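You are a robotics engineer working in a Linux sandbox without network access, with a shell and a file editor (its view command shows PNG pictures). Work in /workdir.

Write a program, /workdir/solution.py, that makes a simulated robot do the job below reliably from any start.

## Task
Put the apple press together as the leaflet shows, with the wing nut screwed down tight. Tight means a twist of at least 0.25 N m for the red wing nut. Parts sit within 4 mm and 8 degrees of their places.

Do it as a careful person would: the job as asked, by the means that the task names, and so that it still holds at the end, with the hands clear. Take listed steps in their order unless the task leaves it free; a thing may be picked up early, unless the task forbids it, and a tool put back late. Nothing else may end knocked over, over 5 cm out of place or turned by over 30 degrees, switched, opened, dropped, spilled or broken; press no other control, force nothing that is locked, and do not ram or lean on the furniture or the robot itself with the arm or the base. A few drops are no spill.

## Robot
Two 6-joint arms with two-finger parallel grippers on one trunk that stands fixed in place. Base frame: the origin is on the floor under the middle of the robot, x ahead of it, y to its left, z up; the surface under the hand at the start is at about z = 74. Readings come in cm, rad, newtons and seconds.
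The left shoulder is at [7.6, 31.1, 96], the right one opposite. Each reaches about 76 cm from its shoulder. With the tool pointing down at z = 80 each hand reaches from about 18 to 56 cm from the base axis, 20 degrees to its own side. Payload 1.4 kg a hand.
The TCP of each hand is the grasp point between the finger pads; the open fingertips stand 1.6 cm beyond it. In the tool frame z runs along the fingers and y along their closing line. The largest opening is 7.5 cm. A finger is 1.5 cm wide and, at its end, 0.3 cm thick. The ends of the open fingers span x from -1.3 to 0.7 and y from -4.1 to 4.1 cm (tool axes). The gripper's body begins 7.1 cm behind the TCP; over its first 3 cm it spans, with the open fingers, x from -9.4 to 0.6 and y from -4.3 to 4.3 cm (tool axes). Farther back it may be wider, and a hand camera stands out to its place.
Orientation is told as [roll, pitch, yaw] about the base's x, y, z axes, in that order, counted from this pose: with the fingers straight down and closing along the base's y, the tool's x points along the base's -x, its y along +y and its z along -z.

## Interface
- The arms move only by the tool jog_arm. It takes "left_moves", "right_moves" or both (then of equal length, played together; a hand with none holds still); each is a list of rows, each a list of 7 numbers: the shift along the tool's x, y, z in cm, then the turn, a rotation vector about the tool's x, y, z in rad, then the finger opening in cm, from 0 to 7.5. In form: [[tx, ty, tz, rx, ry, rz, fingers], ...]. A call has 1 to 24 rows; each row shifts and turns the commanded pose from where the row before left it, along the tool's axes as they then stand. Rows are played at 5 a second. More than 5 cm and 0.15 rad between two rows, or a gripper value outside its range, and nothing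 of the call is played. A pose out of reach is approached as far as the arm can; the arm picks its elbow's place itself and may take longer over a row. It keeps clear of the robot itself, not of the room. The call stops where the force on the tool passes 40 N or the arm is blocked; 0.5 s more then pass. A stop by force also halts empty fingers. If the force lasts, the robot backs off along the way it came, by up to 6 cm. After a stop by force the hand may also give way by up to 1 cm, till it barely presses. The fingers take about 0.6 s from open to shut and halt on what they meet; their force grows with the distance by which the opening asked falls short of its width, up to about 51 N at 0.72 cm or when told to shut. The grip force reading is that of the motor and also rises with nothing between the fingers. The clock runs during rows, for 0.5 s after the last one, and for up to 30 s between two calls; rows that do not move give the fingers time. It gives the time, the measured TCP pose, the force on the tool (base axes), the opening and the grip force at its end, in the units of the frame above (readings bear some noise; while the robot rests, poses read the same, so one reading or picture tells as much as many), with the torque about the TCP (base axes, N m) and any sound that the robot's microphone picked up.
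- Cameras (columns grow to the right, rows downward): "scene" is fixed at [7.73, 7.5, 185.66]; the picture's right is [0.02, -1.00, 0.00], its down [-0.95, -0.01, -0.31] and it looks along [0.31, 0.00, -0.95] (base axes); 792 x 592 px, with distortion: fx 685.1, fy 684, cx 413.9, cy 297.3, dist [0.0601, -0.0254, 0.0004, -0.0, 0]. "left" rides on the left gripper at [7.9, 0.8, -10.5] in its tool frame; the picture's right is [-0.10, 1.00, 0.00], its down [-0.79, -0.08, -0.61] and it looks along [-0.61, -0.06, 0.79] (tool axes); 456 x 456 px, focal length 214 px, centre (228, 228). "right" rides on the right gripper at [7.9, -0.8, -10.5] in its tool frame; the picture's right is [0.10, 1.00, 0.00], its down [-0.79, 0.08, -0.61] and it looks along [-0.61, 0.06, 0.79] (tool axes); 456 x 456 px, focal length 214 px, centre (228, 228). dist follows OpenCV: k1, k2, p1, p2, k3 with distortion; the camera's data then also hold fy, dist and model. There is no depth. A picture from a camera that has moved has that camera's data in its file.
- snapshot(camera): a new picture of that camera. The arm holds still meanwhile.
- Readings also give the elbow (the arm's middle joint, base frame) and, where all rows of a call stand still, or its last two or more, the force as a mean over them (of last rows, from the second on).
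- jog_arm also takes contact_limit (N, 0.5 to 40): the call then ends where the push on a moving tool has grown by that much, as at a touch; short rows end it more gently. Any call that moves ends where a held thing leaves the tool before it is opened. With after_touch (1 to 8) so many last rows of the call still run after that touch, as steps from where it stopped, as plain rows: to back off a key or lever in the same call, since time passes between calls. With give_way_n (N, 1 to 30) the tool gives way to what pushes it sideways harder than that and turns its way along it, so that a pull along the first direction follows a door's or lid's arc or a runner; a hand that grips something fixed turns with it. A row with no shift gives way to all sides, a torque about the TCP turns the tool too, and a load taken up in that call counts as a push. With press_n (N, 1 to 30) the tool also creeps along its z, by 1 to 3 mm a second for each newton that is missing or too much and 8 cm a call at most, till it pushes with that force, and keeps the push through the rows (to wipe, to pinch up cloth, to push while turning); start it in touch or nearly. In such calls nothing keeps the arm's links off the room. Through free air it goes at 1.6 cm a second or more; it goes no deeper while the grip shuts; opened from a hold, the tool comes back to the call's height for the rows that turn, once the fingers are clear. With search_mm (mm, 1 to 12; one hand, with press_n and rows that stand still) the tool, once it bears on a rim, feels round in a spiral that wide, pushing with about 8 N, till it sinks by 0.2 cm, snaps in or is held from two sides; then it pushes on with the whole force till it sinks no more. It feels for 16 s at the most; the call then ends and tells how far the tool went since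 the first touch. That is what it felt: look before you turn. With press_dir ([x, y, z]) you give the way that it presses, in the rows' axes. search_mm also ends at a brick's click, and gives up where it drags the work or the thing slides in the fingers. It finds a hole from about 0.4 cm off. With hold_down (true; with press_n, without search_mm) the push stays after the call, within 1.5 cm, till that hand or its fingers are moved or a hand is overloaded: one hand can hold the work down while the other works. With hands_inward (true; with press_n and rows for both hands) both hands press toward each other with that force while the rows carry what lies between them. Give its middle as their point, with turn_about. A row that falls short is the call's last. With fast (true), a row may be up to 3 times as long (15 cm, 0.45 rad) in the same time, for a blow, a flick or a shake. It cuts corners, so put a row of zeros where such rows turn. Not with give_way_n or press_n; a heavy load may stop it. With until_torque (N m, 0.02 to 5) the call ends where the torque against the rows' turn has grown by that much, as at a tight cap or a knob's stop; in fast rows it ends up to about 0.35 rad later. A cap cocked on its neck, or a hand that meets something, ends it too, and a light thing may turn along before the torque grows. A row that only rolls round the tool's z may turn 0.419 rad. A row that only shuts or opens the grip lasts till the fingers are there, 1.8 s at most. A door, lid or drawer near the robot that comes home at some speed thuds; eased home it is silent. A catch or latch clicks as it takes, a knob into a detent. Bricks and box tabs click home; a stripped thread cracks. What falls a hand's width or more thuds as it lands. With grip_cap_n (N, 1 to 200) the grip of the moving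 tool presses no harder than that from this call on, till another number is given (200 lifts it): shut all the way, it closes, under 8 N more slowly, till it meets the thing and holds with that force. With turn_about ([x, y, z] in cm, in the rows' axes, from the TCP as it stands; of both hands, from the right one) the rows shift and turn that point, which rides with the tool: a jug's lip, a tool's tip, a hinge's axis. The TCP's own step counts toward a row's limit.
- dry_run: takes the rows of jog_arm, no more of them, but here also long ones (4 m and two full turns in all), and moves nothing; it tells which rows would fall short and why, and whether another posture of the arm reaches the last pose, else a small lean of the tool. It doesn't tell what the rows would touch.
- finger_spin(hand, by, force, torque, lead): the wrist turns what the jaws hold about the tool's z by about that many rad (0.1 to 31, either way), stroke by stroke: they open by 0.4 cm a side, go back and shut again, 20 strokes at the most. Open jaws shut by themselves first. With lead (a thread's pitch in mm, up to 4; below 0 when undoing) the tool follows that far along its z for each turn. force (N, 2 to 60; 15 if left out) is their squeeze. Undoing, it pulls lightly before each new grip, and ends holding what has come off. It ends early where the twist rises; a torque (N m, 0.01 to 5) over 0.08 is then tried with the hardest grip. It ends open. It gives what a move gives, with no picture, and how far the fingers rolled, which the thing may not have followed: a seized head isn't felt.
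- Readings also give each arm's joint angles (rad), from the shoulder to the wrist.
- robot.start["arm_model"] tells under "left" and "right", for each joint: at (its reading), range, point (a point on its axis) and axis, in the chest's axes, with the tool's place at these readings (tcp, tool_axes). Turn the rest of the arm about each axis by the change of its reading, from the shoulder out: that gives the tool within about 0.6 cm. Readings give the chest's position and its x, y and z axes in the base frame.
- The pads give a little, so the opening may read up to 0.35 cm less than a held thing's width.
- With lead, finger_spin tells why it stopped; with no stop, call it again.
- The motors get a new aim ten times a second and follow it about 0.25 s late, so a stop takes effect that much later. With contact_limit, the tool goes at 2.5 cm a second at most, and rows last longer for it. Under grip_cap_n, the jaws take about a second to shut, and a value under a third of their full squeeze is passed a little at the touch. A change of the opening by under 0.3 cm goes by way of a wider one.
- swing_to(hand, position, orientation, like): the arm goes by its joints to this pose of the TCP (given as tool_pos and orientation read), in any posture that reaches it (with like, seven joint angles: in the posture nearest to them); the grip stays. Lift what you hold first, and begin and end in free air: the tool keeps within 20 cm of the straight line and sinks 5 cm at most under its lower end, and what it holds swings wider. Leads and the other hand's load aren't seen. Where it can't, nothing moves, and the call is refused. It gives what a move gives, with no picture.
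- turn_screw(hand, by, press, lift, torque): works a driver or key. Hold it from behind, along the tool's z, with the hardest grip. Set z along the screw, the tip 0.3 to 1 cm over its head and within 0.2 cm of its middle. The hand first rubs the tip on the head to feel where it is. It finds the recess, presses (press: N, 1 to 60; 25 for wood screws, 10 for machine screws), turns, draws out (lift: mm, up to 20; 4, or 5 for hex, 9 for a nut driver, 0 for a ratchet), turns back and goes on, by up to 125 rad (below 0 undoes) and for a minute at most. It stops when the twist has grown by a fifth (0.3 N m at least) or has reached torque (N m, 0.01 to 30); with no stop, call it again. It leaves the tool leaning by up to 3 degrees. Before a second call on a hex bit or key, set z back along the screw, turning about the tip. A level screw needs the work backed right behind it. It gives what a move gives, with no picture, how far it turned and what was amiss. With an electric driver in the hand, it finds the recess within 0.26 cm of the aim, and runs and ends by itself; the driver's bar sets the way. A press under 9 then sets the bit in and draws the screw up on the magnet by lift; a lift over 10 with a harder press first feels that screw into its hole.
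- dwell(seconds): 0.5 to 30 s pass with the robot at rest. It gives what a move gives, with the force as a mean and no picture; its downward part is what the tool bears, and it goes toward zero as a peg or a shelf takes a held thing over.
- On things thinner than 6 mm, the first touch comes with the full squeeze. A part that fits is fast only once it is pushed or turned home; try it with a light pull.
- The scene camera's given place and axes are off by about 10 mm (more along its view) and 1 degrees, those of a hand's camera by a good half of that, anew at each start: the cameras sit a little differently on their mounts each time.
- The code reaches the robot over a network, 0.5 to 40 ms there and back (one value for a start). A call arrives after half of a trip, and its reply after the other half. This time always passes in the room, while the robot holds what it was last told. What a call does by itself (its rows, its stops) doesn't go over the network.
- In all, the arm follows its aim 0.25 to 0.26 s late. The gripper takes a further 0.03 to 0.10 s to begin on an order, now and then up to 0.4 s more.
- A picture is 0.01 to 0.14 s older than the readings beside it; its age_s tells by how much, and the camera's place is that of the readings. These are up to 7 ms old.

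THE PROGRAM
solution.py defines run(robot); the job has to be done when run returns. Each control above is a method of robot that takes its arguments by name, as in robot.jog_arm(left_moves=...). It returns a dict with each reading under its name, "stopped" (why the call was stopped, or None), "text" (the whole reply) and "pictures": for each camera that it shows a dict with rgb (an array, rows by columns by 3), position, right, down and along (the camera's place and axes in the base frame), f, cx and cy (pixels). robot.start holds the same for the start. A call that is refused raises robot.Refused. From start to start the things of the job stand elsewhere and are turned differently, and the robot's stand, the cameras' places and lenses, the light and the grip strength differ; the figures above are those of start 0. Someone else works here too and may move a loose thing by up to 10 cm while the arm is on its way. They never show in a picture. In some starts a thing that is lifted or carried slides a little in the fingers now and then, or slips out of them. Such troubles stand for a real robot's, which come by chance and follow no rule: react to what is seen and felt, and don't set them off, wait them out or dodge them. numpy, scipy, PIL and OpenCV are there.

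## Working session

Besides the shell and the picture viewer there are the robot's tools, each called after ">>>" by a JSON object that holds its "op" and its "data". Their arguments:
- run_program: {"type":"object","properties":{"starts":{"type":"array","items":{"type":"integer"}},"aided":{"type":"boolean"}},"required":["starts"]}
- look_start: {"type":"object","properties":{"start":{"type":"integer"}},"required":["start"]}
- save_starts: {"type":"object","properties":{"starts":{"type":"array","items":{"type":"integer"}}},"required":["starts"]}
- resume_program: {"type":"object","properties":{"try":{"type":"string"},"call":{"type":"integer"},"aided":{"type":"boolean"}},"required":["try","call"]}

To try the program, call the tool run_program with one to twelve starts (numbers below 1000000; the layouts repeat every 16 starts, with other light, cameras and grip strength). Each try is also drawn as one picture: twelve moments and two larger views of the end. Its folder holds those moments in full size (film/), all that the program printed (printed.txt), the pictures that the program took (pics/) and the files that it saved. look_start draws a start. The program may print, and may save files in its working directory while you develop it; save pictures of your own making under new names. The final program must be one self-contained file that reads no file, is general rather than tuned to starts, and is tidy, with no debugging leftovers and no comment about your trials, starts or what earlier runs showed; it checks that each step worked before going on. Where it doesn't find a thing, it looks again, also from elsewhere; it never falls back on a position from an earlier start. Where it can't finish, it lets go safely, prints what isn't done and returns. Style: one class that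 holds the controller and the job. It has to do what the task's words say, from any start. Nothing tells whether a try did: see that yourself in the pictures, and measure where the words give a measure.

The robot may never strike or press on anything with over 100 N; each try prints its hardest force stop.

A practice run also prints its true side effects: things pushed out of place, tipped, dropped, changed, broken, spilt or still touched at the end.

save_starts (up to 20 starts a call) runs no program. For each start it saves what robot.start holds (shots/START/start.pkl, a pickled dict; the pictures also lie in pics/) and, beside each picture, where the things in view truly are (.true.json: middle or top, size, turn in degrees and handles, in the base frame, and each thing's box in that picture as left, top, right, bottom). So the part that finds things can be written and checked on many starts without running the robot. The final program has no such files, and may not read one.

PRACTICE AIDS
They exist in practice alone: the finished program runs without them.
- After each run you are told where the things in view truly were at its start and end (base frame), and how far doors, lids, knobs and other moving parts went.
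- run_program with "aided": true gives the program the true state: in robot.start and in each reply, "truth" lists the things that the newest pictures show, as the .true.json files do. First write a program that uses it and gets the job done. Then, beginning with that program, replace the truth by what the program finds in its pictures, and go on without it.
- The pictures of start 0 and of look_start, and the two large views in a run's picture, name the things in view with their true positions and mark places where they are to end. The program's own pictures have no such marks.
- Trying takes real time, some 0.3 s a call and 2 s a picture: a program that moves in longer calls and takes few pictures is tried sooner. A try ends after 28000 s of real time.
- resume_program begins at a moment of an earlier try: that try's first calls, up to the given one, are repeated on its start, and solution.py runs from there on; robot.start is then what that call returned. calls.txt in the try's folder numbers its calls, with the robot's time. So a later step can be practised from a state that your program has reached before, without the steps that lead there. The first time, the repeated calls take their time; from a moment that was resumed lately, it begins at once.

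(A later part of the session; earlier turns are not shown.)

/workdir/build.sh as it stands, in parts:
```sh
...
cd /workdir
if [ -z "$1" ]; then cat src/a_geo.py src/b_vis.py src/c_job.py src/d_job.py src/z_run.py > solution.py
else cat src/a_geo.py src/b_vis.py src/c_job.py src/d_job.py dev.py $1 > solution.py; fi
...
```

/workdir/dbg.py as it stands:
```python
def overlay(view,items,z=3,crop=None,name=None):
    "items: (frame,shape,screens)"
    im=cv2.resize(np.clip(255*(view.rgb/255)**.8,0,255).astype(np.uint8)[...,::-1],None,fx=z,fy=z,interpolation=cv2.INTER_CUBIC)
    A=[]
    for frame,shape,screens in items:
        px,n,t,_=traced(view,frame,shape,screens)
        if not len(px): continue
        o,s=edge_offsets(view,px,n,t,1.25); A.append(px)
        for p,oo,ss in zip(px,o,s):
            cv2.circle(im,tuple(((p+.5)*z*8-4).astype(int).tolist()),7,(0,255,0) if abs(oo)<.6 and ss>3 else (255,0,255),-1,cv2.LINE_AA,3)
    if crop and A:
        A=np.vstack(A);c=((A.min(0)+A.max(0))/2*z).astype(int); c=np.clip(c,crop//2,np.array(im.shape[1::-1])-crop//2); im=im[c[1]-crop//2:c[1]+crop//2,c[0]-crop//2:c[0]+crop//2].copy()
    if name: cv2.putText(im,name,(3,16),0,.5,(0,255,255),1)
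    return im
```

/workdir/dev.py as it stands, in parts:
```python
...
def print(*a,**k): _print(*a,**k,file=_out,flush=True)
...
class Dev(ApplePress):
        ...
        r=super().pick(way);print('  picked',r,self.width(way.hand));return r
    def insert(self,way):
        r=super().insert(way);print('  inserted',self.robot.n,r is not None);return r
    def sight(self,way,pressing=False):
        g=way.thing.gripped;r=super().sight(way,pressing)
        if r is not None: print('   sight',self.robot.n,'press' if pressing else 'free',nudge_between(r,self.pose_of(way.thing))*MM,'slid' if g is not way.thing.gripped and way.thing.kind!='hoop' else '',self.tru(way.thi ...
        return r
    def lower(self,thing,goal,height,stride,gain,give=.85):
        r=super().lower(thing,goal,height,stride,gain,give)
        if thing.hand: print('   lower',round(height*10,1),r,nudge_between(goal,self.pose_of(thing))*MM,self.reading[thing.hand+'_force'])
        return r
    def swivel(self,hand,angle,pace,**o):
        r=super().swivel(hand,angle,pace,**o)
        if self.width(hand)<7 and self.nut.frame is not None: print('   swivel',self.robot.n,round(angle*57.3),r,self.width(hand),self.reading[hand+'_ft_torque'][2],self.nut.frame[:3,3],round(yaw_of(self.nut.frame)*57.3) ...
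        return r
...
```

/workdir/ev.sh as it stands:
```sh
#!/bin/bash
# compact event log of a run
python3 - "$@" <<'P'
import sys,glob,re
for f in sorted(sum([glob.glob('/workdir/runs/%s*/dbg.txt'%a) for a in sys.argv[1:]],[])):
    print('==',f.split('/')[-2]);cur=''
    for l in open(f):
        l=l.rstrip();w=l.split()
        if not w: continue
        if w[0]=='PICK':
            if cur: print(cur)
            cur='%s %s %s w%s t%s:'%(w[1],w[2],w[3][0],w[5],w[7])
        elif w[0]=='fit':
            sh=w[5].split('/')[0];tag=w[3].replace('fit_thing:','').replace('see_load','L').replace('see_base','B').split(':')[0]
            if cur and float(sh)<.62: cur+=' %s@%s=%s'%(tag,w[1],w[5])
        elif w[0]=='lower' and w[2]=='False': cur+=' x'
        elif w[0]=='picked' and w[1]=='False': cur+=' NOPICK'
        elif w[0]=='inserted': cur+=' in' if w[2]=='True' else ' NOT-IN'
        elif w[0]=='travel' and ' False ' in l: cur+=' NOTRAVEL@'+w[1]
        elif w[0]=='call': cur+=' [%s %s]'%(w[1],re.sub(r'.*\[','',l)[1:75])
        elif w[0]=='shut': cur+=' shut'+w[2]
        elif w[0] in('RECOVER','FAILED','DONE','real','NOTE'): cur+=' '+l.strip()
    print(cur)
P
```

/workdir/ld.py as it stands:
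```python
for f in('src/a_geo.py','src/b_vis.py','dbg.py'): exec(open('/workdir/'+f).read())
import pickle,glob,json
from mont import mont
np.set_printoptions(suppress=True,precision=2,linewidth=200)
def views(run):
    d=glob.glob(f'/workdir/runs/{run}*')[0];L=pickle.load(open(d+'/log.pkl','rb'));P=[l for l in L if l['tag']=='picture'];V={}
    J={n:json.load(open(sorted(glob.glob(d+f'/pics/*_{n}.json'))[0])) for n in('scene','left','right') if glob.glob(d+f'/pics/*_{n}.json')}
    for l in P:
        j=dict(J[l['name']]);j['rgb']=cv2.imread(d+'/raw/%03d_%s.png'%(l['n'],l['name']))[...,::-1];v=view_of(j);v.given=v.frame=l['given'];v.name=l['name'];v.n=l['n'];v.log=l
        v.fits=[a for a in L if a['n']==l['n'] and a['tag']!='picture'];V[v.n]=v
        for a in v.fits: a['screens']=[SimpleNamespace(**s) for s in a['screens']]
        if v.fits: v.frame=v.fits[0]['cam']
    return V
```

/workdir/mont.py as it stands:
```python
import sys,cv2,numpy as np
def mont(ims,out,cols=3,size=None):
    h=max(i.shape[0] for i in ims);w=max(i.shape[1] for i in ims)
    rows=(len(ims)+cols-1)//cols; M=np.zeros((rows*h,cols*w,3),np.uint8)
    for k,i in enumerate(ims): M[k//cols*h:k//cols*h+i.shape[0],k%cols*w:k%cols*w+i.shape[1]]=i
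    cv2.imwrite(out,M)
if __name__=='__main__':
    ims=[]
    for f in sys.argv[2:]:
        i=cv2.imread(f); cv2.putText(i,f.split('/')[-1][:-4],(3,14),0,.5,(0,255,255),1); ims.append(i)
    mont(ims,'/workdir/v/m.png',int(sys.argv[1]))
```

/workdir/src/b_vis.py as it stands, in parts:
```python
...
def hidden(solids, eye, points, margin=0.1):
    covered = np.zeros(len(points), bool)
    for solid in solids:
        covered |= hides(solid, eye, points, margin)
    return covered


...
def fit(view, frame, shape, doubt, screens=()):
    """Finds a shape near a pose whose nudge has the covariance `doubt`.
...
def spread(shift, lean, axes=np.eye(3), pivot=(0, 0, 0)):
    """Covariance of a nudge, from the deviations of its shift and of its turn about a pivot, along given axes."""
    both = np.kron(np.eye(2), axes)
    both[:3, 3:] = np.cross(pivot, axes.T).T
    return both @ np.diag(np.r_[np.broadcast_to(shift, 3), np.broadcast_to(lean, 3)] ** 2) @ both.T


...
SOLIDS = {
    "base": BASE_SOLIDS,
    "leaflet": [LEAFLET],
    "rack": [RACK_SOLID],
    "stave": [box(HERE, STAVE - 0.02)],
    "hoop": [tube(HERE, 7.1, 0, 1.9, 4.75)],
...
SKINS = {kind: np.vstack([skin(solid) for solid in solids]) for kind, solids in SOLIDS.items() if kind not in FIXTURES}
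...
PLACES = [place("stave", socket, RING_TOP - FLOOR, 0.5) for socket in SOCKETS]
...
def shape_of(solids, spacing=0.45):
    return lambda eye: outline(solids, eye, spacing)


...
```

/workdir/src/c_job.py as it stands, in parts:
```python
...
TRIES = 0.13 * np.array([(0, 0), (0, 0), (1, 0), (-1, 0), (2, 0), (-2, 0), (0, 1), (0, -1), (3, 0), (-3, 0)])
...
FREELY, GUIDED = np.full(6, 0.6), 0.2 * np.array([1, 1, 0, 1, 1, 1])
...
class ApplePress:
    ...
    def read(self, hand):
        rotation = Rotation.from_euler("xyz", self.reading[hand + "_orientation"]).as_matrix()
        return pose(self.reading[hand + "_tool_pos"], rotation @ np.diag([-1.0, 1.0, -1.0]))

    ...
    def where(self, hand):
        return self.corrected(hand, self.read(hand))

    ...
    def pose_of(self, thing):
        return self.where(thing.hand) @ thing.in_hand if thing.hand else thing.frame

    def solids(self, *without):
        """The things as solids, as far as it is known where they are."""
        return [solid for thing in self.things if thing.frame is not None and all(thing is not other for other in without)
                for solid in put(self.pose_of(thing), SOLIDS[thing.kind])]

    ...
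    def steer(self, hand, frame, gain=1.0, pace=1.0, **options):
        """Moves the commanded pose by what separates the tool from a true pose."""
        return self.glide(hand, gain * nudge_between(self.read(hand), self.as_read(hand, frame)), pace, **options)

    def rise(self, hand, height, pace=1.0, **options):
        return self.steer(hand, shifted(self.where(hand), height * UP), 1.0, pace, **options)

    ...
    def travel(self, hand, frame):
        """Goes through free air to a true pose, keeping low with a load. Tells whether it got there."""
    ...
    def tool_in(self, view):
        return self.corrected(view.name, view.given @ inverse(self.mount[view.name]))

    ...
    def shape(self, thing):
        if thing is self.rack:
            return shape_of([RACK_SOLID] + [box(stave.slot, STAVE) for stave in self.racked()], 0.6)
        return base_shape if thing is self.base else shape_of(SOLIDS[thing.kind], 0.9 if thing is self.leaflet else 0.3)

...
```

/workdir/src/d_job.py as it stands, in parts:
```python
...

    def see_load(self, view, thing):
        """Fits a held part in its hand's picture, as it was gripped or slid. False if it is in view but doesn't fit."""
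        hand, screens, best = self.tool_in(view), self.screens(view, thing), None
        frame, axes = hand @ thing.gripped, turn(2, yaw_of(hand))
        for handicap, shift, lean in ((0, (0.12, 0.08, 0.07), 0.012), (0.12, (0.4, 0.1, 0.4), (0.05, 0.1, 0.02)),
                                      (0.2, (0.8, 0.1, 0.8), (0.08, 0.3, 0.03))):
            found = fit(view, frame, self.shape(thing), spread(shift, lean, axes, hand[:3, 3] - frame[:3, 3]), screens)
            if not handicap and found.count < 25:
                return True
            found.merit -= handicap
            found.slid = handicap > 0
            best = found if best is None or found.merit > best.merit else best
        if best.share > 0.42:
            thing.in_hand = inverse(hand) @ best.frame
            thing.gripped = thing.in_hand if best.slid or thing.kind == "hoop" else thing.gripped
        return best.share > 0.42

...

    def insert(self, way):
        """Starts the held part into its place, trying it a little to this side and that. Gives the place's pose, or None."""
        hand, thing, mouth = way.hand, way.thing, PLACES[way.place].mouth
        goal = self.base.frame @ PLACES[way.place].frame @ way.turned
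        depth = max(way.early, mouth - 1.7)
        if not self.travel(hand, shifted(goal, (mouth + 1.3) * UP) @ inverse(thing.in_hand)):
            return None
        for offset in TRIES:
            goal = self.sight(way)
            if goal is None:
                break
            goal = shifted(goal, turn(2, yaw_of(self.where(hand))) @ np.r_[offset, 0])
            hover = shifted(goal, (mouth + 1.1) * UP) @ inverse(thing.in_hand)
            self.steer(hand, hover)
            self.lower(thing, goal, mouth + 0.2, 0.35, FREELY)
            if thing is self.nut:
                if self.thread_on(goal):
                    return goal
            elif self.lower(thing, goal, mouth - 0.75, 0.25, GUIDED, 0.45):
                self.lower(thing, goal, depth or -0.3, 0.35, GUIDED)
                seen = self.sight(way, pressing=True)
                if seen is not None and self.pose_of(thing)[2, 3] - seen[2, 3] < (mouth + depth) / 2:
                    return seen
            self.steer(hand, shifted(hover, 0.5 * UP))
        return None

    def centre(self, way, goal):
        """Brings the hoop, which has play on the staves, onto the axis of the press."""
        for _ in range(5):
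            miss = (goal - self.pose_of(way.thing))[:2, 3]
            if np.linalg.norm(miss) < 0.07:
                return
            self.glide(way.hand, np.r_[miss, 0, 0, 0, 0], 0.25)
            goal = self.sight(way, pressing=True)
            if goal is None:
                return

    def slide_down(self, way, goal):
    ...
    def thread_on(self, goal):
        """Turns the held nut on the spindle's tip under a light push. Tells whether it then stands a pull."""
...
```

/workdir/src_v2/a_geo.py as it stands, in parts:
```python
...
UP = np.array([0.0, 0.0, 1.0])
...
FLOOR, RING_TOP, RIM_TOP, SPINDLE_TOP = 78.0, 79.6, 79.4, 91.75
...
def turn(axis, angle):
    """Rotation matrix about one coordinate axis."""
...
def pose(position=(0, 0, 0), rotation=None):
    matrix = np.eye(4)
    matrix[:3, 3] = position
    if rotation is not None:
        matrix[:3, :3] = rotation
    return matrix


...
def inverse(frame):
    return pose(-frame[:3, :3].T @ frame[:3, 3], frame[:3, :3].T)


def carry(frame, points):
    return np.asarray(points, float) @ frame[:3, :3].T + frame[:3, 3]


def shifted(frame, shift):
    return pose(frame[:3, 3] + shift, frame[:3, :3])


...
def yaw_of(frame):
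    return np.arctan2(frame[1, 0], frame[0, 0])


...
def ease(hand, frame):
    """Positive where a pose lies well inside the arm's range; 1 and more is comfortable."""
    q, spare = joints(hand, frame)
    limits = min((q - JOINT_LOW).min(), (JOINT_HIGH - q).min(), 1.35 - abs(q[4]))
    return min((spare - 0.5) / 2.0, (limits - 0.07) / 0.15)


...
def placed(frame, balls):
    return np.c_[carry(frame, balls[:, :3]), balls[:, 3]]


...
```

```bash
cd /workdir && cat > t15.py <<'P'
exec(open('ld.py').read())
BT={'020_start3':(49.5,-3.5),'020_start4':(59.5,-3.5),'020_start10':(44.5,-3.5),'020_start12':(44.5,-3.5)}
rows=[]
for r in BT:
    V=views(r);prev=None
    for n,v in V.items():
        a=[f for f in v.fits if f['tag']=='see_load:stave'];bs=[x for x in v.fits if 'see_base' in x['tag']]
        first=prev is not None and any(f['tag'].startswith('fit_thing') for f in prev.fits);prev=v
        t=[t for t in v.log['truth'] or [] if 'beech' in t['name']]
        if not a or not bs or not t or not first: continue
        a=a[0];bs=bs[0];v.frame=a['cam'];base=a['cam']@inverse(bs['cam'])@bs['frame'];out=[]
        w=a['prior'][:3,3]-v.frame[:3,3];ax=turn(2,np.arctan2(w[1],w[0]));pv=4.3*UP
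        for sd in(None,((.06,.08,.07),.008),((.12,.08,.07),.012),((.3,.1,.3),.03)):
            f=SimpleNamespace(frame=a['prior'],count=0) if sd is None else fit(v,a['prior'],shape_of(SOLIDS['stave'],.3),spread(*sd,ax,pv),a['screens'])
            rel=carry(inverse(base),f.frame[:3,3])+[*BT[r],RING_TOP];tt=min(t,key=lambda t:np.linalg.norm(rel-t['centre']));out+=list(10*(rel-tt['centre'])@ax)
        print(r[4:],n,f.count,tt['tilt'],np.round(out,1));rows.append([f.count]+out)
R=np.array(rows);R=R[(R[:,0]>45)&(np.abs(R[:,1:4]).max(1)<4)];print(len(R),R.mean(0),R.std(0),sep='\n')
P
OMP_NUM_THREADS=1 python3 t15.py
```

```text
start3 47 72 2 [-0.3  0.4  0.2 -0.3 -0.1  0.2 -0.2 -0.   0.1 -0.   0.  -0.1]
start3 74 25 1 [ 0.4  0.9 -1.2  0.8 -0.1 -0.6  1.4 -0.2 -0.7  1.8 -0.2 -0.8]
start3 100 32 1 [ 0.8  0.6 -0.7  0.9  0.3 -0.6  1.   0.4 -0.6  1.5  0.3 -0.9]
start3 239 49 1 [ 1.   1.4 -2.7  1.4  1.4 -2.3  1.9  1.4 -2.6  4.2  1.4 -2.6]
start3 266 46 1 [-0.1  0.8 -0.7  0.   0.5 -0.5  0.9  0.5  0.1  1.5  0.5  0.1]
start3 405 27 0 [-0.3  1.2 -1.2  0.2  0.5 -1.2  1.1  0.5 -1.2  2.1  0.5 -1.1]
start3 436 73 1 [-2.8  1.9 -3.  -2.7  1.1 -3.  -1.3 -0.6 -2.4 -0.5 -0.2 -0.1]
start3 477 65 1 [ 0.6  0.2 -1.5  0.6 -0.5 -1.3  0.6 -0.4 -1.3 -0.8 -0.3  0.7]
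start3 504 62 0 [ 1.1  0.9 -0.5  1.7  0.9 -0.2  2.   0.9 -0.4  0.8  0.9  1.2]
start3 531 43 1 [ 1.2  0.5 -0.8  1.3  0.5 -0.5  1.7  0.5 -0.6  2.5  0.5 -0.9]
start3 557 26 1 [ 2.9  0.1 -3.3  3.   0.  -2.7  3.2  0.  -2.8  4.   0.1 -1.9]
start4 49 69 0 [-1.4 -1.2  0.8 -1.3  0.   0.8 -0.4  0.   1.1  0.8  0.   0.5]
start4 98 63 1 [-3.4 -1.5 -1.9 -3.3 -1.  -1.8 -3.3 -1.  -1.5  0.5 -1.  -0. ]
start4 164 67 1 [-0.5 -0.9 -0.4 -0.4 -0.3  0.1  0.6 -0.5  0.4 -0.3  0.1  0.2]
start4 190 66 1 [-1.2 -0.7 -2.4 -1.4 -0.3 -2.5 -1.5 -0.3 -2.5  1.6  0.2  0.4]
start4 243 68 1 [-0.1 -0.8  1.   0.3 -0.7  0.9  0.3 -1.   0.9  0.7 -0.6  0.4]
start4 269 68 1 [-0.1 -0.6  1.2 -0.1 -0.1  1.2  0.  -0.1  1.1  0.8 -0.1  0.2]
start4 294 66 0 [ 0.1  0.1 -0.1  0.3  0.7 -0.4  0.3  0.7 -0.4  0.5  0.7 -0.5]
start4 333 79 0 [ 0.2 -0.9  0.4  1.  -0.3  0.2  1.  -0.3  0.2  0.6 -0.3  0.3]
start4 359 36 1 [-0.  -0.8 -0.   0.2 -0.5  0.4  0.4 -0.6  0.2 -0.1 -0.7  0.9]
start4 383 43 1 [ 0.6 -0.5  2.   0.1  0.5  1.4 -0.3  0.4  1.5  1.7  0.5  0.3]
start10 46 69 1 [-1.1 -0.1  0.8 -1.  -0.2  0.7  0.1 -0.2  0.6  0.3 -0.   0.5]
start10 72 68 1 [-0.2  0.7  0.1  0.1  0.5  0.3  0.3  0.5  0.1  0.7  0.5 -0.2]
start10 100 48 0 [-1.1 -0.4  0.3 -1.1 -0.8  0.6 -1.  -0.8  0.5  0.4 -0.8  0.1]
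start10 138 45 1 [-0.9  0.8  0.3 -1.   0.4  0.4 -0.5  0.5  0.3  0.2  0.5  0.1]
start10 164 28 1 [-1.7 -0.   2.7 -1.7 -0.6  3.  -1.6 -0.7  3.  -3.5 -0.7  0.6]
start10 191 24 1 [-1.4  0.2  0.4 -1.7 -0.4  0.1 -2.1 -0.4  0.2 -3.4 -0.3  0.4]
start10 247 47 0 [-3.5 -0.2 -0.5 -3.3 -0.4  0.3 -2.5 -0.4  0.2 -2.5 -0.5  0.6]
start10 274 44 1 [-1.9 -0.4 -2.6 -2.  -0.4 -2.8 -2.3 -0.4 -2.8 -2.1 -0.4 -0.2]
start10 302 67 1 [-0.4  0.8  0.4 -0.2  0.5  0.5 -0.2  0.5  0.4  0.4  0.8 -0.2]
start10 329 44 0 [ 0.4  0.9 -1.   0.2  0.6 -1.1  0.1  0.6 -1.1  0.4  0.6 -1.5]
start12 81 68 1 [-0.   0.9 -0.6  0.   0.4  0.2  0.3  0.5 -0.7 -0.   0.6  0.3]
start12 107 42 0 [-0.2  1.1 -0.5 -0.   1.5 -0.3  0.2  1.5 -0.4  0.6  1.5 -0.4]
start12 133 19 1 [-0.9  0.2  0.3 -1.1  0.1 -0.  -1.5  0.2  0.  -1.3  0.3 -0.3]
start12 285 44 1 [ 0.9  1.3 -0.4  0.8  1.  -0.4  0.8  0.9 -0.4  0.3  0.2  0.2]
start12 318 44 0 [-0.5  0.5  0.7 -0.5 -0.2  1.  -0.5 -0.1  0.9 -1.7 -0.1  0.5]
start12 468 47 0 [-1.2  0.8  0.2 -0.9  0.7  0.2 -0.7  0.7  0.1 -0.2  0.7 -0.2]
start12 498 66 1 [-2.2  0.7 -0.6 -1.8 -1.  -0.5 -0.4 -1.  -0.2 -0.4 -1.   0.9]
start12 526 22 1 [-0.7  0.5 -1.5 -0.8  0.4 -1.7 -1.   0.4 -1.6 -0.8  0.4 -0.1]
start12 553 44 1 [ 0.9  0.4 -0.7  1.1 -0.3  0.2  1.8 -0.2  0.1 -0.8 -0.4  0.7]
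start12 595 39 0 [-1.5  0.5 -1.7 -1.4 -0.7 -1.7 -1.  -0.9 -1.7  0.8 -1.  -0.9]
start12 623 60 0 [-0.2  0.2  0.2  0.1 -0.5  0.7  0.3 -0.5  0.6 -0.2 -0.5  1.1]
start12 649 17 1 [ 0.  -0.   0.2  0.   0.3  0.2  0.7  0.1  0.4  0.7  0.  -0.3]
start12 686 19 1 [ 1.5  0.1 -1.5  1.6  0.  -1.   1.8 -0.6 -1.   2.2 -0.2 -0.9]
start12 721 34 1 [ 1.5  0.5 -0.5  1.4 -0.2 -0.2  1.5 -0.2 -0.3  1.9 -0.2  0.1]
start12 757 32 0 [ 0.7  1.7 -0.3  0.8  1.5 -0.1  1.   1.5 -0.2  0.7  0.9 -1. ]
start12 791 21 0 [ 1.7  0.7 -0.2  1.7  0.4 -0.   1.9  0.4 -0.1  2.1  0.3 -0.4]
start12 828 19 1 [ 1.6  0.5 -0.9  1.6  0.2 -0.2  1.8  0.2 -0.2  2.  -0.2 -0.1]
start12 866 19 0 [-1.1  1.3 -0.2 -1.   1.   0.1 -0.8  0.9  0.  -0.8  0.8 -0.1]
start12 901 21 1 [ 2.   0.6 -0.8  2.2  0.1 -0.7  2.3  0.1 -0.7  2.5  0.  -0.7]
start12 952 46 1 [ 2.5  0.3 -1.8  2.7  0.4 -1.3  2.9  0.2 -1.5  2.3  1.1 -1.3]
24
[62.46 -0.6   0.11 -0.47 -0.4   0.04 -0.29  0.01 -0.05 -0.29  0.47  0.1   0.1 ]
[9.54 1.37 0.84 1.16 1.43 0.64 1.14 1.33 0.63 1.08 1.19 0.64 0.76]
```

```bash
cd /workdir && cat > ed.py <<'P'
B,C,D,A='src/b_vis.py','src/c_job.py','src/d_job.py','src/a_geo.py'
def sub(f,a,b,n=1):
    s=open(f).read();assert s.count(a)>=1,(f,a);assert n==0 or s.count(a)==n,(f,a,s.count(a));open(f,'w').write(s.replace(a,b))
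def swap(f,start,end,new):
    s=open(f).read();a=s.index(start);b=s.index(end,a+1) if end else len(s);open(f,'w').write(s[:a]+new+s[b:])
P
python3 - <<'P'
from ed import *
swap(D,'    def see_load(','    def lower(','''    def shows(self, hand, thing, frame):
        """Whether nothing hides a held part from its hand's camera when it is at a pose."""
        eye = carry(frame @ inverse(thing.in_hand), self.mount[hand][:3, 3])
        return hidden(self.solids(thing), eye, placed(frame, SKINS[thing.kind])[:, :3]).mean() < 0.02

    def see_load(self, view, thing):
        """Fits a held part in its hand's picture, as it was gripped or slid. False if it is in view but doesn't fit."""
        hand, screens, best = self.tool_in(view), self.screens(view, thing), None
        frame, axes = hand @ thing.gripped, turn(2, yaw_of(hand))
        plain = thing.kind == "hoop" or thing.kind == "stave" and self.shows(view.name, thing, frame)
        for handicap, shift, lean in ((0, (0.3, 0.1, 0.3), 0.03) if plain else (0, (0.1, 0.08, 0.07), 0.01),
                                      (0.12, (0.45, 0.1, 0.45), (0.05, 0.1, 0.02)),
                                      (0.2, (0.8, 0.1, 0.8), (0.08, 0.3, 0.03))):
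            found = fit(view, frame, self.shape(thing), spread(shift, lean, axes, hand[:3, 3] - frame[:3, 3]), screens)
            if not handicap and found.count < 25:
                return True
            found.merit, found.slid = found.merit - handicap, handicap > 0
            best = found if best is None or found.merit > best.merit else best
            if best.share > 0.8:
                break
        if best.share > 0.42:
            thing.in_hand = inverse(hand) @ best.frame
            thing.gripped = thing.in_hand if best.slid or plain else thing.gripped
        return best.share > 0.42

''')
swap(D,'    def insert(','    def centre(','''    def insert(self, way):
        """Starts the held part into its place, trying it a little to this side and that. Gives the place's pose, or None.

        A stave that its neighbours would hide is first looked at from higher up.
        """
        def over(height):
            return shifted(goal, (mouth + 1.3 + height) * UP) @ inverse(thing.in_hand)

        hand, thing, mouth = way.hand, way.thing, PLACES[way.place].mouth
        goal, depth = self.base.frame @ PLACES[way.place].frame @ way.turned, max(way.early, mouth - 1.7)
        lookout = next((height for height in np.arange(0, 9 * (thing.kind == "stave"), 1.0) if ease(hand, over(height)) > 0
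                        and self.shows(hand, thing, over(height) @ thing.in_hand)), 0)
        if not self.travel(hand, over(lookout)):
            return None
        for offset in TRIES:
            goal = self.sight(way)
            if goal is not None and lookout:
                for height in np.linspace(lookout, 0, int(lookout / 3) + 2):
                    self.steer(hand, over(height))
                goal = self.sight(way)
            if goal is None:
                break
            goal = shifted(goal, turn(2, yaw_of(self.where(hand))) @ np.r_[offset, 0])
            self.steer(hand, over(-0.2))
            self.lower(thing, goal, mouth + 0.2, 0.35, FREELY)
            if thing is self.nut:
                if self.thread_on(goal):
                    return goal
            elif self.lower(thing, goal, mouth - 0.75, 0.25, GUIDED, 0.45):
                self.lower(thing, goal, depth or -0.3, 0.35, GUIDED)
                seen = self.sight(way, pressing=True)
                if seen is not None and self.pose_of(thing)[2, 3] - seen[2, 3] < (mouth + depth) / 2:
                    return seen
            self.rise(hand, max(over(lookout)[2, 3] - self.where(hand)[2, 3], 0) + 0.4)
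        return None

''')
sub('dev.py',"""        r=super().lower(thing,goal,height,stride,gain,give)
        if thing.hand: print('   lower',round(height*10,1),r,""","""        self.trail=[];self.tg=(thing,goal);r=super().lower(thing,goal,height,stride,gain,give);self.tg=None
        if thing.hand: print('   lower',round(height*10,1),r,self.trail if gain is GUIDED else '',""")
sub('dev.py',"    def swivel(","""    tg=None
    def glide(self,hand,nudge,pace=1.0,**o):
        r=super().glide(hand,nudge,pace,**o)
        if self.tg and self.tg[0].hand: self.trail.append(round(10*(self.pose_of(self.tg[0])[2,3]-self.tg[1][2,3])))
        return r
    def swivel(""")
sub('ev.sh',"elif w[0]=='PICK'" if False else "cur='%s %s %s w%s t%s:'%(w[1],w[2],w[3][0],w[5],w[7])","cur='%s %s %s w%s t%s p%s:'%(w[1],w[2],w[3][0],w[5],w[7],w[9])")
sub('ev.sh',"if cur and float(sh)<.62:","if cur and float(sh)<.5 and 'HUNT' not in cur.split('found')[-1]:")
P
./build.sh x9.py
```

```text
(no output)
```

>>> {"op": "run_program", "data": {"starts": [1,8,15,2,6,14], "aided": true}}

```text
start 1: the program ran to its end; ended at 1350 s after 875 calls; force stops 0; side effects: none; picture: runs/022_start1/film.png
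truly, at the start (base frame, cm): beech stave middle [51.0, 38.8, 80.0], turned -81.0 degrees; beech stave middle [51.6, 34.6, 80.0], turned -81.0 degrees; beech stave middle [52.3, 30.5, 80.0], turned -81.0 degrees; beech stave middle [52.9, 26.3, 80.0], turned -81.0 degrees; beech stave middle [53.6, 22.2, 80.0], turned -81.0 degrees; beech stave middle [45.0, 37.8, 80.0], turned -81.0 degrees; beech stave middle [45.7, 33.7, 80.0], turned -81.0 degrees; beech stave middle [46.4, 29.5, 80.0], turned -81.0 degrees; beech stave middle [47.0, 25.4, 80.0], turned -81.0 degrees; beech stave middle [47.7, 21.2, 80.0], turned -81.0 degrees; steel hoop middle [68.7, 37.8, 74.9], turned 161.0 degrees; round pressing plate middle [64.6, -13.7, 76.1], turned 112.0 degrees; spacer block middle [45.1, -33.0, 75.7], turned 69.0 degrees; spacer block middle [55.1, -24.1, 75.7], turned -1.0 degrees; brass thrust collar middle [52.5, -15.7, 74.6], turned 88.0 degrees; red wing nut middle [64.4, -24.6, 75.5], turned -34.0 degrees
truly, at the end (base frame, cm): beech stave middle [62.9, 11.1, 83.0], turned -126.0 degrees; beech stave middle [59.5, 12.2, 83.0], turned -90.0 degrees; beech stave middle [56.1, 1.8, 83.0], turned -127.0 degrees; beech stave middle [54.1, 4.7, 83.0], turned -162.0 degrees; beech stave middle [56.1, 11.2, 83.0], turned -54.0 degrees; beech stave middle [65.1, 8.3, 83.0], turned -161.0 degrees; beech stave middle [59.5, 0.7, 83.0], turned -90.0 degrees; beech stave middle [54.0, 8.2, 83.0], turned -18.0 degrees; beech stave middle [62.9, 1.8, 83.0], turned -54.0 degrees; beech stave middle [65.0, 4.7, 83.0], turned -18.0 degrees; steel hoop middle [59.5, 6.5, 87.3], turned 141.0 degrees; round pressing plate middle [59.5, 6.6, 80.1], turned 115.0 degrees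; spacer block middle [59.5, 6.6, 87.5], turned 104.0 degrees; spacer block middle [59.4, 6.6, 84.0], turned 10.0 degrees; brass thrust collar middle [59.4, 6.5, 89.9], turned 69.0 degrees; red wing nut middle [59.5, 6.5, 92.0], turned 0.0 degrees

start 8: the program ran to its end; ended at 1263 s after 759 calls; force stops 0; side effects: none; picture: runs/022_start8/film.png
truly, at the start (base frame, cm): beech stave middle [51.2, 39.1, 80.0], turned -89.0 degrees; beech stave middle [51.2, 34.9, 80.0], turned -89.0 degrees; beech stave middle [51.2, 30.7, 80.0], turned -89.0 degrees; beech stave middle [51.3, 26.5, 80.0], turned -89.0 degrees; beech stave middle [51.3, 22.3, 80.0], turned -89.0 degrees; beech stave middle [45.2, 39.0, 80.0], turned -89.0 degrees; beech stave middle [45.2, 34.8, 80.0], turned -89.0 degrees; beech stave middle [45.2, 30.6, 80.0], turned -89.0 degrees; beech stave middle [45.3, 26.4, 80.0], turned -89.0 degrees; beech stave middle [45.3, 22.2, 80.0], turned -89.0 degrees; steel hoop middle [67.0, 22.3, 74.9], turned -171.0 degrees; round pressing plate middle [55.9, -23.9, 76.1], turned 4.0 degrees; spacer block middle [43.7, -36.1, 75.7], turned -76.0 degrees; spacer block middle [71.4, -31.6, 75.7], turned 6.0 degrees; brass thrust collar middle [67.5, -22.2, 74.6], turned 170.0 degrees; green press base middle [58.2, 1.5, 82.9], turned -90.0 degrees
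truly, at the end (base frame, cm): beech stave middle [62.9, 6.2, 83.0], turned -126.0 degrees; beech stave middle [59.5, 7.3, 83.0], turned -90.0 degrees; beech stave middle [56.1, -3.2, 83.0], turned -126.0 degrees; beech stave middle [54.0, -0.3, 83.0], turned -162.0 degrees; beech stave middle [62.9, -3.2, 83.0], turned -54.0 degrees; beech stave middle [54.0, 3.3, 83.0], turned 162.0 degrees; beech stave middle [65.0, 3.3, 83.0], turned -162.0 degrees; beech stave middle [59.5, -4.3, 83.0], turned -90.0 degrees; beech stave middle [56.1, 6.1, 83.0], turned -54.0 degrees; beech stave middle [65.0, -0.3, 83.0], turned -18.0 degrees; steel hoop middle [59.6, 1.3, 87.3], turned -166.0 degrees; round pressing plate middle [59.5, 1.6, 80.1], turned 13.0 degrees; spacer block middle [59.5, 1.6, 84.0], turned -44.0 degrees; spacer block middle [59.5, 1.6, 87.5], turned 40.0 degrees; brass thrust collar middle [59.5, 1.5, 89.9], turned 179.0 degrees; red wing nut middle [59.5, 1.5, 92.0], turned -15.0 degrees

start 15: the program ran to its end; ended at 1261 s after 787 calls; force stops 0; side effects: none; picture: runs/022_start15/film.png
truly, at the start (base frame, cm): beech stave middle [40.4, 33.6, 80.0], turned -96.0 degrees; beech stave middle [40.0, 29.4, 80.0], turned -96.0 degrees; beech stave middle [39.5, 25.2, 80.0], turned -96.0 degrees; beech stave middle [39.1, 21.0, 80.0], turned -96.0 degrees; beech stave middle [38.6, 16.9, 80.0], turned -96.0 degrees; beech stave middle [34.4, 34.2, 80.0], turned -96.0 degrees; beech stave middle [34.0, 30.0, 80.0], turned -96.0 degrees; beech stave middle [33.5, 25.9, 80.0], turned -96.0 degrees; beech stave middle [33.1, 21.7, 80.0], turned -96.0 degrees; beech stave middle [32.7, 17.5, 80.0], turned -96.0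 degrees; steel hoop middle [54.8, 24.7, 74.9], turned -121.0 degrees; round pressing plate middle [34.4, -21.1, 76.1], turned 61.0 degrees; spacer block middle [41.4, -38.6, 75.7], turned 80.0 degrees; spacer block middle [60.6, -32.1, 75.7], turned 64.0 degrees; brass thrust collar middle [63.0, 1.0, 74.6], turned 110.0 degrees; red wing nut middle [58.0, -20.5, 75.5], turned -161.0 degrees
truly, at the end (base frame, cm): beech stave middle [46.1, -8.2, 83.0], turned -126.0 degrees; beech stave middle [44.0, -1.7, 83.0], turned 163.0 degrees; beech stave middle [52.9, 1.1, 83.0], turned -126.0 degrees; beech stave middle [46.1, 1.1, 83.0], turned -54.0 degrees; beech stave middle [55.0, -5.4, 83.0], turned -18.0 degrees; beech stave middle [49.6, -9.3, 83.0], turned -90.0 degrees; beech stave middle [44.0, -5.3, 83.0], turned -161.0 degrees; beech stave middle [55.0, -1.8, 83.0], turned -161.0 degrees; beech stave middle [52.9, -8.2, 83.0], turned -54.0 degrees; steel hoop middle [49.5, -3.5, 87.3], turned -121.0 degrees; round pressing plate middle [49.6, -3.5, 80.1], turned 60.0 degrees; spacer block middle [49.6, -3.5, 84.0], turned 94.0 degrees; spacer block middle [49.6, -3.5, 87.5], turned 68.0 degrees; brass thrust collar middle [49.4, -3.5, 89.9], turned 119.0 degrees; red wing nut middle [49.5, -3.5, 92.0], turned -180.0 degrees; stave stand middle [36.5, 25.5, 75.4], turned -96.0 degrees

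start 2: the program ran to its end; ended at 1174 s after 719 calls; force stops 0; side effects: none; picture: runs/022_start2/film.png
truly, at the start (base frame, cm): beech stave middle [43.9, 26.5, 80.0], turned -93.0 degrees; beech stave middle [43.7, 22.3, 80.0], turned -93.0 degrees; beech stave middle [43.4, 18.1, 80.0], turned -93.0 degrees; beech stave middle [43.2, 13.9, 80.0], turned -93.0 degrees; beech stave middle [42.9, 9.7, 80.0], turned -93.0 degrees; beech stave middle [37.9, 26.9, 80.0], turned -93.0 degrees; beech stave middle [37.7, 22.7, 80.0], turned -93.0 degrees; beech stave middle [37.4, 18.5, 80.0], turned -93.0 degrees; beech stave middle [37.2, 14.3, 80.0], turned -93.0 degrees; beech stave middle [36.9, 10.1, 80.0], turned -93.0 degrees; steel hoop middle [58.5, 14.5, 74.9], turned 148.0 degrees; round pressing plate middle [52.4, -44.1, 76.1], turned -158.0 degrees; spacer block middle [43.4, -25.0, 75.7], turned 150.0 degrees; spacer block middle [60.3, -31.1, 75.7], turned 22.0 degrees; brass thrust collar middle [42.1, -34.6, 74.6], turned 164.0 degrees; red wing nut middle [69.0, -34.9, 75.5], turned -16.0 degrees
truly, at the end (base frame, cm): beech stave middle [60.0, -6.8, 83.0], turned -161.0 degrees; beech stave middle [54.6, -2.7, 83.0], turned -90.0 degrees; beech stave middle [49.0, -10.3, 83.0], turned -162.0 degrees; beech stave middle [51.1, -3.8, 83.0], turned -54.0 degrees; beech stave middle [60.0, -10.3, 83.0], turned -18.0 degrees; beech stave middle [57.9, -3.8, 83.0], turned -128.0 degrees; beech stave middle [51.1, -13.2, 83.0], turned -126.0 degrees; beech stave middle [49.0, -6.7, 83.0], turned -18.0 degrees; beech stave middle [54.5, -14.3, 83.0], turned -90.0 degrees; beech stave middle [57.9, -13.2,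 83.0], turned -54.0 degrees; steel hoop middle [54.6, -8.6, 87.3], turned 146.0 degrees; round pressing plate middle [54.6, -8.5, 80.1], turned -142.0 degrees; spacer block middle [54.6, -8.4, 84.0], turned 157.0 degrees; spacer block middle [54.5, -8.4, 87.5], turned 34.0 degrees; brass thrust collar middle [54.5, -8.4, 89.9], turned 172.0 degrees; red wing nut middle [54.5, -8.5, 92.0], turned -32.0 degrees

start 6: the program ran to its end; ended at 1280 s after 803 calls; force stops 0; side effects: none; picture: runs/022_start6/film.png
truly, at the start (base frame, cm): beech stave middle [45.3, 43.9, 80.0], turned -100.0 degrees; beech stave middle [44.5, 39.7, 80.0], turned -100.0 degrees; beech stave middle [43.8, 35.6, 80.0], turned -100.0 degrees; beech stave middle [43.0, 31.5, 80.0], turned -100.0 degrees; beech stave middle [42.3, 27.3, 80.0], turned -100.0 degrees; beech stave middle [39.4, 45.0, 80.0], turned -100.0 degrees; beech stave middle [38.6, 40.8, 80.0], turned -100.0 degrees; beech stave middle [37.9, 36.7, 80.0], turned -100.0 degrees; beech stave middle [37.1, 32.6, 80.0], turned -100.0 degrees; beech stave middle [36.4, 28.4, 80.0], turned -100.0 degrees; steel hoop middle [64.4, 42.3, 74.9], turned -170.0 degrees; round pressing plate middle [48.5, -20.8, 76.1], turned 167.0 degrees; spacer block middle [39.5, -5.3, 75.7], turned 95.0 degrees; spacer block middle [65.6, -20.7, 75.7], turned -16.0 degrees; brass thrust collar middle [68.6, 19.3, 74.6], turned -94.0 degrees; red wing nut middle [56.2, -5.8, 75.5], turned -13.0 degrees
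truly, at the end (base frame, cm): beech stave middle [57.8, 7.0, 83.0], turned -54.0 degrees; beech stave middle [51.0, 6.9, 83.0], turned -126.0 degrees; beech stave middle [48.9, 13.3, 83.0], turned 162.0 degrees; beech stave middle [57.7, 16.3, 83.0], turned -125.0 degrees; beech stave middle [51.0, 16.2, 83.0], turned -54.0 degrees; beech stave middle [59.9, 9.9, 83.0], turned 162.0 degrees; beech stave middle [54.4, 5.8, 83.0], turned -90.0 degrees; beech stave middle [48.9, 9.8, 83.0], turned -163.0 degrees; beech stave middle [59.8, 13.4, 83.0], turned -162.0 degrees; beech stave middle [54.3, 17.3, 83.0], turned -90.0 degrees; steel hoop middle [54.4, 11.7, 87.3], turned -168.0 degrees; round pressing plate middle [54.3, 11.6, 80.1], turned 163.0 degrees; spacer block middle [54.3, 11.6, 87.5], turned 95.0 degrees; spacer block middle [54.3, 11.6, 84.0], turned 24.0 degrees; brass thrust collar middle [54.4, 11.7, 89.9], turned -83.0 degrees; red wing nut middle [54.4, 11.6, 92.0], turned -42.0 degrees

start 14: the program ran to its end; ended at 1233 s after 751 calls; force stops 2, the hardest at 50 N; side effects: none; picture: runs/022_start14/film.png
truly, at the start (base frame, cm): beech stave middle [45.2, 36.1, 80.0], turned -94.0 degrees; beech stave middle [44.9, 31.9, 80.0], turned -94.0 degrees; beech stave middle [44.5, 27.7, 80.0], turned -94.0 degrees; beech stave middle [44.2, 23.5, 80.0], turned -94.0 degrees; beech stave middle [43.9, 19.4, 80.0], turned -94.0 degrees; beech stave middle [39.2, 36.6, 80.0], turned -94.0 degrees; beech stave middle [38.9, 32.4, 80.0], turned -94.0 degrees; beech stave middle [38.6, 28.2, 80.0], turned -94.0 degrees; beech stave middle [38.2, 24.0, 80.0], turned -94.0 degrees; beech stave middle [37.9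, 19.8, 80.0], turned -94.0 degrees; steel hoop middle [58.3, 19.1, 74.9], turned 180.0 degrees; round pressing plate middle [42.8, -22.6, 76.1], turned -26.0 degrees; spacer block middle [75.1, -31.8, 75.7], turned -174.0 degrees; spacer block middle [62.9, -38.5, 75.7], turned 87.0 degrees; brass thrust collar middle [62.6, -21.2, 74.6], turned -115.0 degrees; red wing nut middle [32.1, -27.4, 75.5], turned -54.0 degrees
truly, at the end (base frame, cm): beech stave middle [52.9, 1.2, 83.0], turned -124.0 degrees; beech stave middle [46.1, 1.2, 83.0], turned -54.0 degrees; beech stave middle [46.1, -8.2, 83.0], turned -127.0 degrees; beech stave middle [44.0, -1.7, 83.0], turned 163.0 degrees; beech stave middle [52.9, -8.1, 83.0], turned -54.0 degrees; beech stave middle [55.0, -1.7, 83.0], turned -161.0 degrees; beech stave middle [49.5, 2.3, 83.0], turned -89.0 degrees; beech stave middle [49.5, -9.2, 83.0], turned -90.0 degrees; beech stave middle [44.0, -5.3, 83.0], turned -163.0 degrees; beech stave middle [55.0, -5.2, 83.0], turned -17.0 degrees; steel hoop middle [49.5, -3.5, 87.3], turned -160.0 degrees; round pressing plate middle [49.5, -3.4, 80.1], turned -21.0 degrees; spacer block middle [49.4, -3.4, 87.5], turned -170.0 degrees; spacer block middle [49.5, -3.4, 84.0], turned 96.0 degrees; brass thrust collar middle [49.4, -3.4, 89.9], turned -115.0 degrees; red wing nut middle [49.5, -3.5, 92.0], turned 3.0 degrees
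```

```bash
cd /workdir && cp -r src src_v3; ./ev.sh 022 | sed 's/ stave / /; s/w1.2/T/; s/w2.8/W/' | tr '\n' '|' | sed 's/|==/\n\n==/g' | cut -c1-1700
```

```text
== 022_start1|51 r T t75 p7: x in|93 r T t75 p6: x x in|144 l T t65 p8: x x x x in|217 l T t40 p9: in|246 l T t30 p0: in|274 l T t45 p5: in|301 l T t35 p4: in|328 l W t25 p2: in|356 l T t30 p3: x x x x x x x x L@464=0.00/0 in|467 l T t30 p1: in|495 hoop l w2.4 t35 p10: x in|536 plate r w4.0 t55 p11: plate@542=0.19/207 NOPICK NOTE HUNT plate@542 NOTE id [68. -6. 75.] NOTE found@552 [67.07 -6.59 74.  ] lean 0 [([67.8, -6.4, 76.1], 110.0, 0)]|552 plate r w4.0 t50 p11: in plate@584=0.00/0 plate@584=0.00/0 plate@584=0.32/22 plate@584=0.32/70 plate@584=0.30/70 plate@584=0.33/97 plate@584=0.33/99 plate@584=0.32/102|584 spacer r w5.2 t50 p12: x in spacer@628=0.29/68 spacer@628=0.24/66 spacer@628=0.33/79|628 spacer r w5.2 t50 p13: in|661 collar l w3.6 t45 p14: in|692 nut r w2.5 t50 p15: in [861 stopped in row 4 (left hand): the torque grew by the amount asked; the com] DONE real 1774 s sim 1342 s

== 022_start14|56 r T t65 p7: in|87 r T t65 p6: x in|127 l T t40 p8: in|156 l T t30 p9: x x in|207 l T t30 p0: in|235 l T t30 p1: in|263 l T t45 p5: in|291 l T t30 p4: x in|331 l T t30 p3: in|360 l T t30 p2: L@391=0.00/0 in|394 hoop l w2.4 t20 p10: in|432 plate r w4.0 t25 p11: in plate@470=0.33/99 plate@470=0.33/109 plate@470=0.42/112 plate@470=0.45/118|470 spacer r w5.2 t25 p12: in|506 spacer r w5.2 t50 p13: [510 stops so far: 1, the hardest at 48 N', 'stopped in row 4 (right hand): the] [512 stops so far: 1, the hardest at 48 N']] [513 stops so far: 2, the hardest at 50 N', 'stopped in row 2 (right hand): the] [514 stops so far: 2, the hardest at 50 N']] [515 stops so far: 2, the hardest at 50 N']] NOPICK|515 spacer r w5.2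 t50 p13: [516 stops so far: 2, the hardest at 50 N']] [517 stops so far: 2, the hardest at 50 N']] [518 stops so far: 2, the hardest at 50 N']] [520 stops so far: 2, the hardest at 50 N']] [521 stops so far: 2, the hardest at 50 N']] [522 stops so far: 2, the hardest at 50 N']] [523 stops so far: 2, the hardest at 50 N']] [524 stops so far: 2, the hardest at 50 N']] [525 stops so far: 2, the hardest at 50 N']] L@526=0.39/50 [527 stops so far: 2, the hardest at 50 N']] [528 stops so far: 2, the hardest at 50 N']] [529 stops so far: 2, the hardest at 50 N']] [530 stops so far: 2, the hardest at 50 N']] [531 stops so far: 2, the hardest at 50 N']] [532 stops so far: 2, the hardest at 50 N']] [533 stops so far: 2, the hardest at 50 N']] [534 stops so far: 2, the hardest at 50 N']] [535 stops so far: 2, the hardest at 50 N']] [536 stops so far: 2, the hardest at 50 N']] [537 stops so far: 2, the hardest at 50 N']] [538 stops so far: 2, the hardest at 50 N'

== 022_start15|42 r T t50 p7: in|72 r T t40 p6: x in|112 l T t45 p5: in|143 l T t30 p4: in|174 l T t30 p3: x in|214 l T t30 p2: in|243 l T t45 p8: x x x in|313 l T t30 p9: x x x in|375 l T t30 p0: in|403 l T t30 p1: in|431 hoop l w2.4 t25 p10: in|457 plate r w4.0 t25 p11: in plate@493=0.24/98 plate@493=0.29/108 plate@493=0.24/118 plate@493=0.35/118|493 spacer r w5.2 t25 p12: in spacer@526=0.45/94|526 spacer r w5.2 t25 p13: in|560 collar l w3.6 t50 p14: x x L@611=0.49/43 in|615 nut r w2.5 t20 p15: in [773 stopped in row 23 (right hand): the torque grew by the amount asked; the c] DONE real 1640 s sim 1254 s

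== 022_start2|42 r T t50 p7: in|72 r T t30 p6: in|99 r T t40 p5: in|126 l T t55 p8: rack@130=0.46/193 in|156 l T t40 p9: x in|192 l T t40 p4: x in|234 l T t40 p0: x in|273 r T t50 p1: in|304 r T t55 p2: x in|344 l T t35 p3: in|374 hoop l w2.4 t40 p10: in|413 plate r w4.0 t35 p11: in plate@449=0.20/84 plate@449=0.25/97 plate@449=0.29/100 plate@449=0.35/109|449 spacer r w5.2 t30 p12: in spacer@483=0.34/93|483 spacer r w5.2 t30 p13: in|517 collar r w3.6 t30 p14: in|544 nut r w2.5 t45 p15: in [700 stopped in row 8 (right hand): the torque grew by the amount asked; the co] [708 stopped in row 2 (right hand): the torque grew by the amount asked; the co] DONE real 1546 s sim 1167 s

== 022_start6| [13 right hand out of reach, approached as far as the arm can: row 10 (row 10:] NOTRAVEL@13 leaflet@42=0.31/121 leaflet@42=0.14/98 leaflet@42=0.17/125 rack@42=0.33/551 hoop@42=0.31/121 hoop@42=0.24/90 plate@42=0.26/248 plate@42=0.26/242 spacer@42=0.44/78 collar@42=0.24/42 collar@42=0.30/44 nut@42=0.35/116 leaflet@43=0.32/120 leaflet@43=0.13/98 leaflet@43=0.17/125 leaflet@46=0.17/62|46 l W t35 p7: in|75 l T t55 p6: in|103 l T t30 p5: x in|143 l T t30 p4: in|170 l T t30 p3: in|199 l T t25 p2: in|227 l T t50 p8: in|255 l T t30 p9: in|282 l T t30 p0: in|310 l T t30 p1: in|343 hoop l w2.4 t30 p10: in|369 plate l w4.0 t50 p11: in plate@403=0.00/0 plate@403=0.00/0 plate@403=0.00/0 plate@403=0.30/13 plate@403=0.27/70 plate@403=0.33/83 plate@403=0.34/85 plate@403=0.32/90|403 spacer r w5.2 t50 p12: B@415=0.44/57 in spacer@436=0.24/56 spacer@436=0.23/72 spacer@436=0.24/81|436 spacer l w5.2 t30 p13: in|471 collar l w3.6 t45 p14: L@481=0.47/62 in|501 nut l w2.5 t40 p15: L@511=0.47/63 in [793 stopped in row 22 (left hand): the torque grew by the amount asked; the co] DONE real 1768 s sim 1274 s

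== 022_start8|51 r T t75 p7: x in|92 l W t30 p2: in|121 l T t25 pmove: NOTE setdown@129 NOTE True|143 r T t45 p6: in|173 l T t70 p8: x in|214 l T t45 p9: in|243 l T t40 p0: in|270 l T t55 p5: in|299 l T t40 p4: x x in|348 l T t50 p1: in|374 l T t40 p3: in|401 hoop l w2.4 t40 p10: in|437 plate r w4.0 t45 p11: plate@442=0.30/221 NOPICK NOTE HUNT plate@442 NOTE id [ 48. -21.  75.] NOTE found@450 [ 48.01 -20.65  74.  ] lean 0 [([48.8, -19.6, 76.1], 9.0, 0)]|450 plate l w4.0 t50 p11: in plate@486=0.00/0 plate@486=0.00/0 plate@486=0.00/0 plate@486=0.28/15 plate@486=0.25/51 plate@486=0.30/81 plate@486=0.39/83 plate@486=0.30/102|486 spacer r w5.2 t45 p12: in spacer@522=0.42/66 spacer@522=0.42/66 spacer@522=0.35/76|522 spacer r w5.2 t45 p13: in|555 collar r w3.6 t45 p14: in|582 nut r w2.5 t45 p15: in [745 stopped in row 8 (left hand): the torque grew by the amount asked; the com] DONE real 1621 s sim 1256 s|
```

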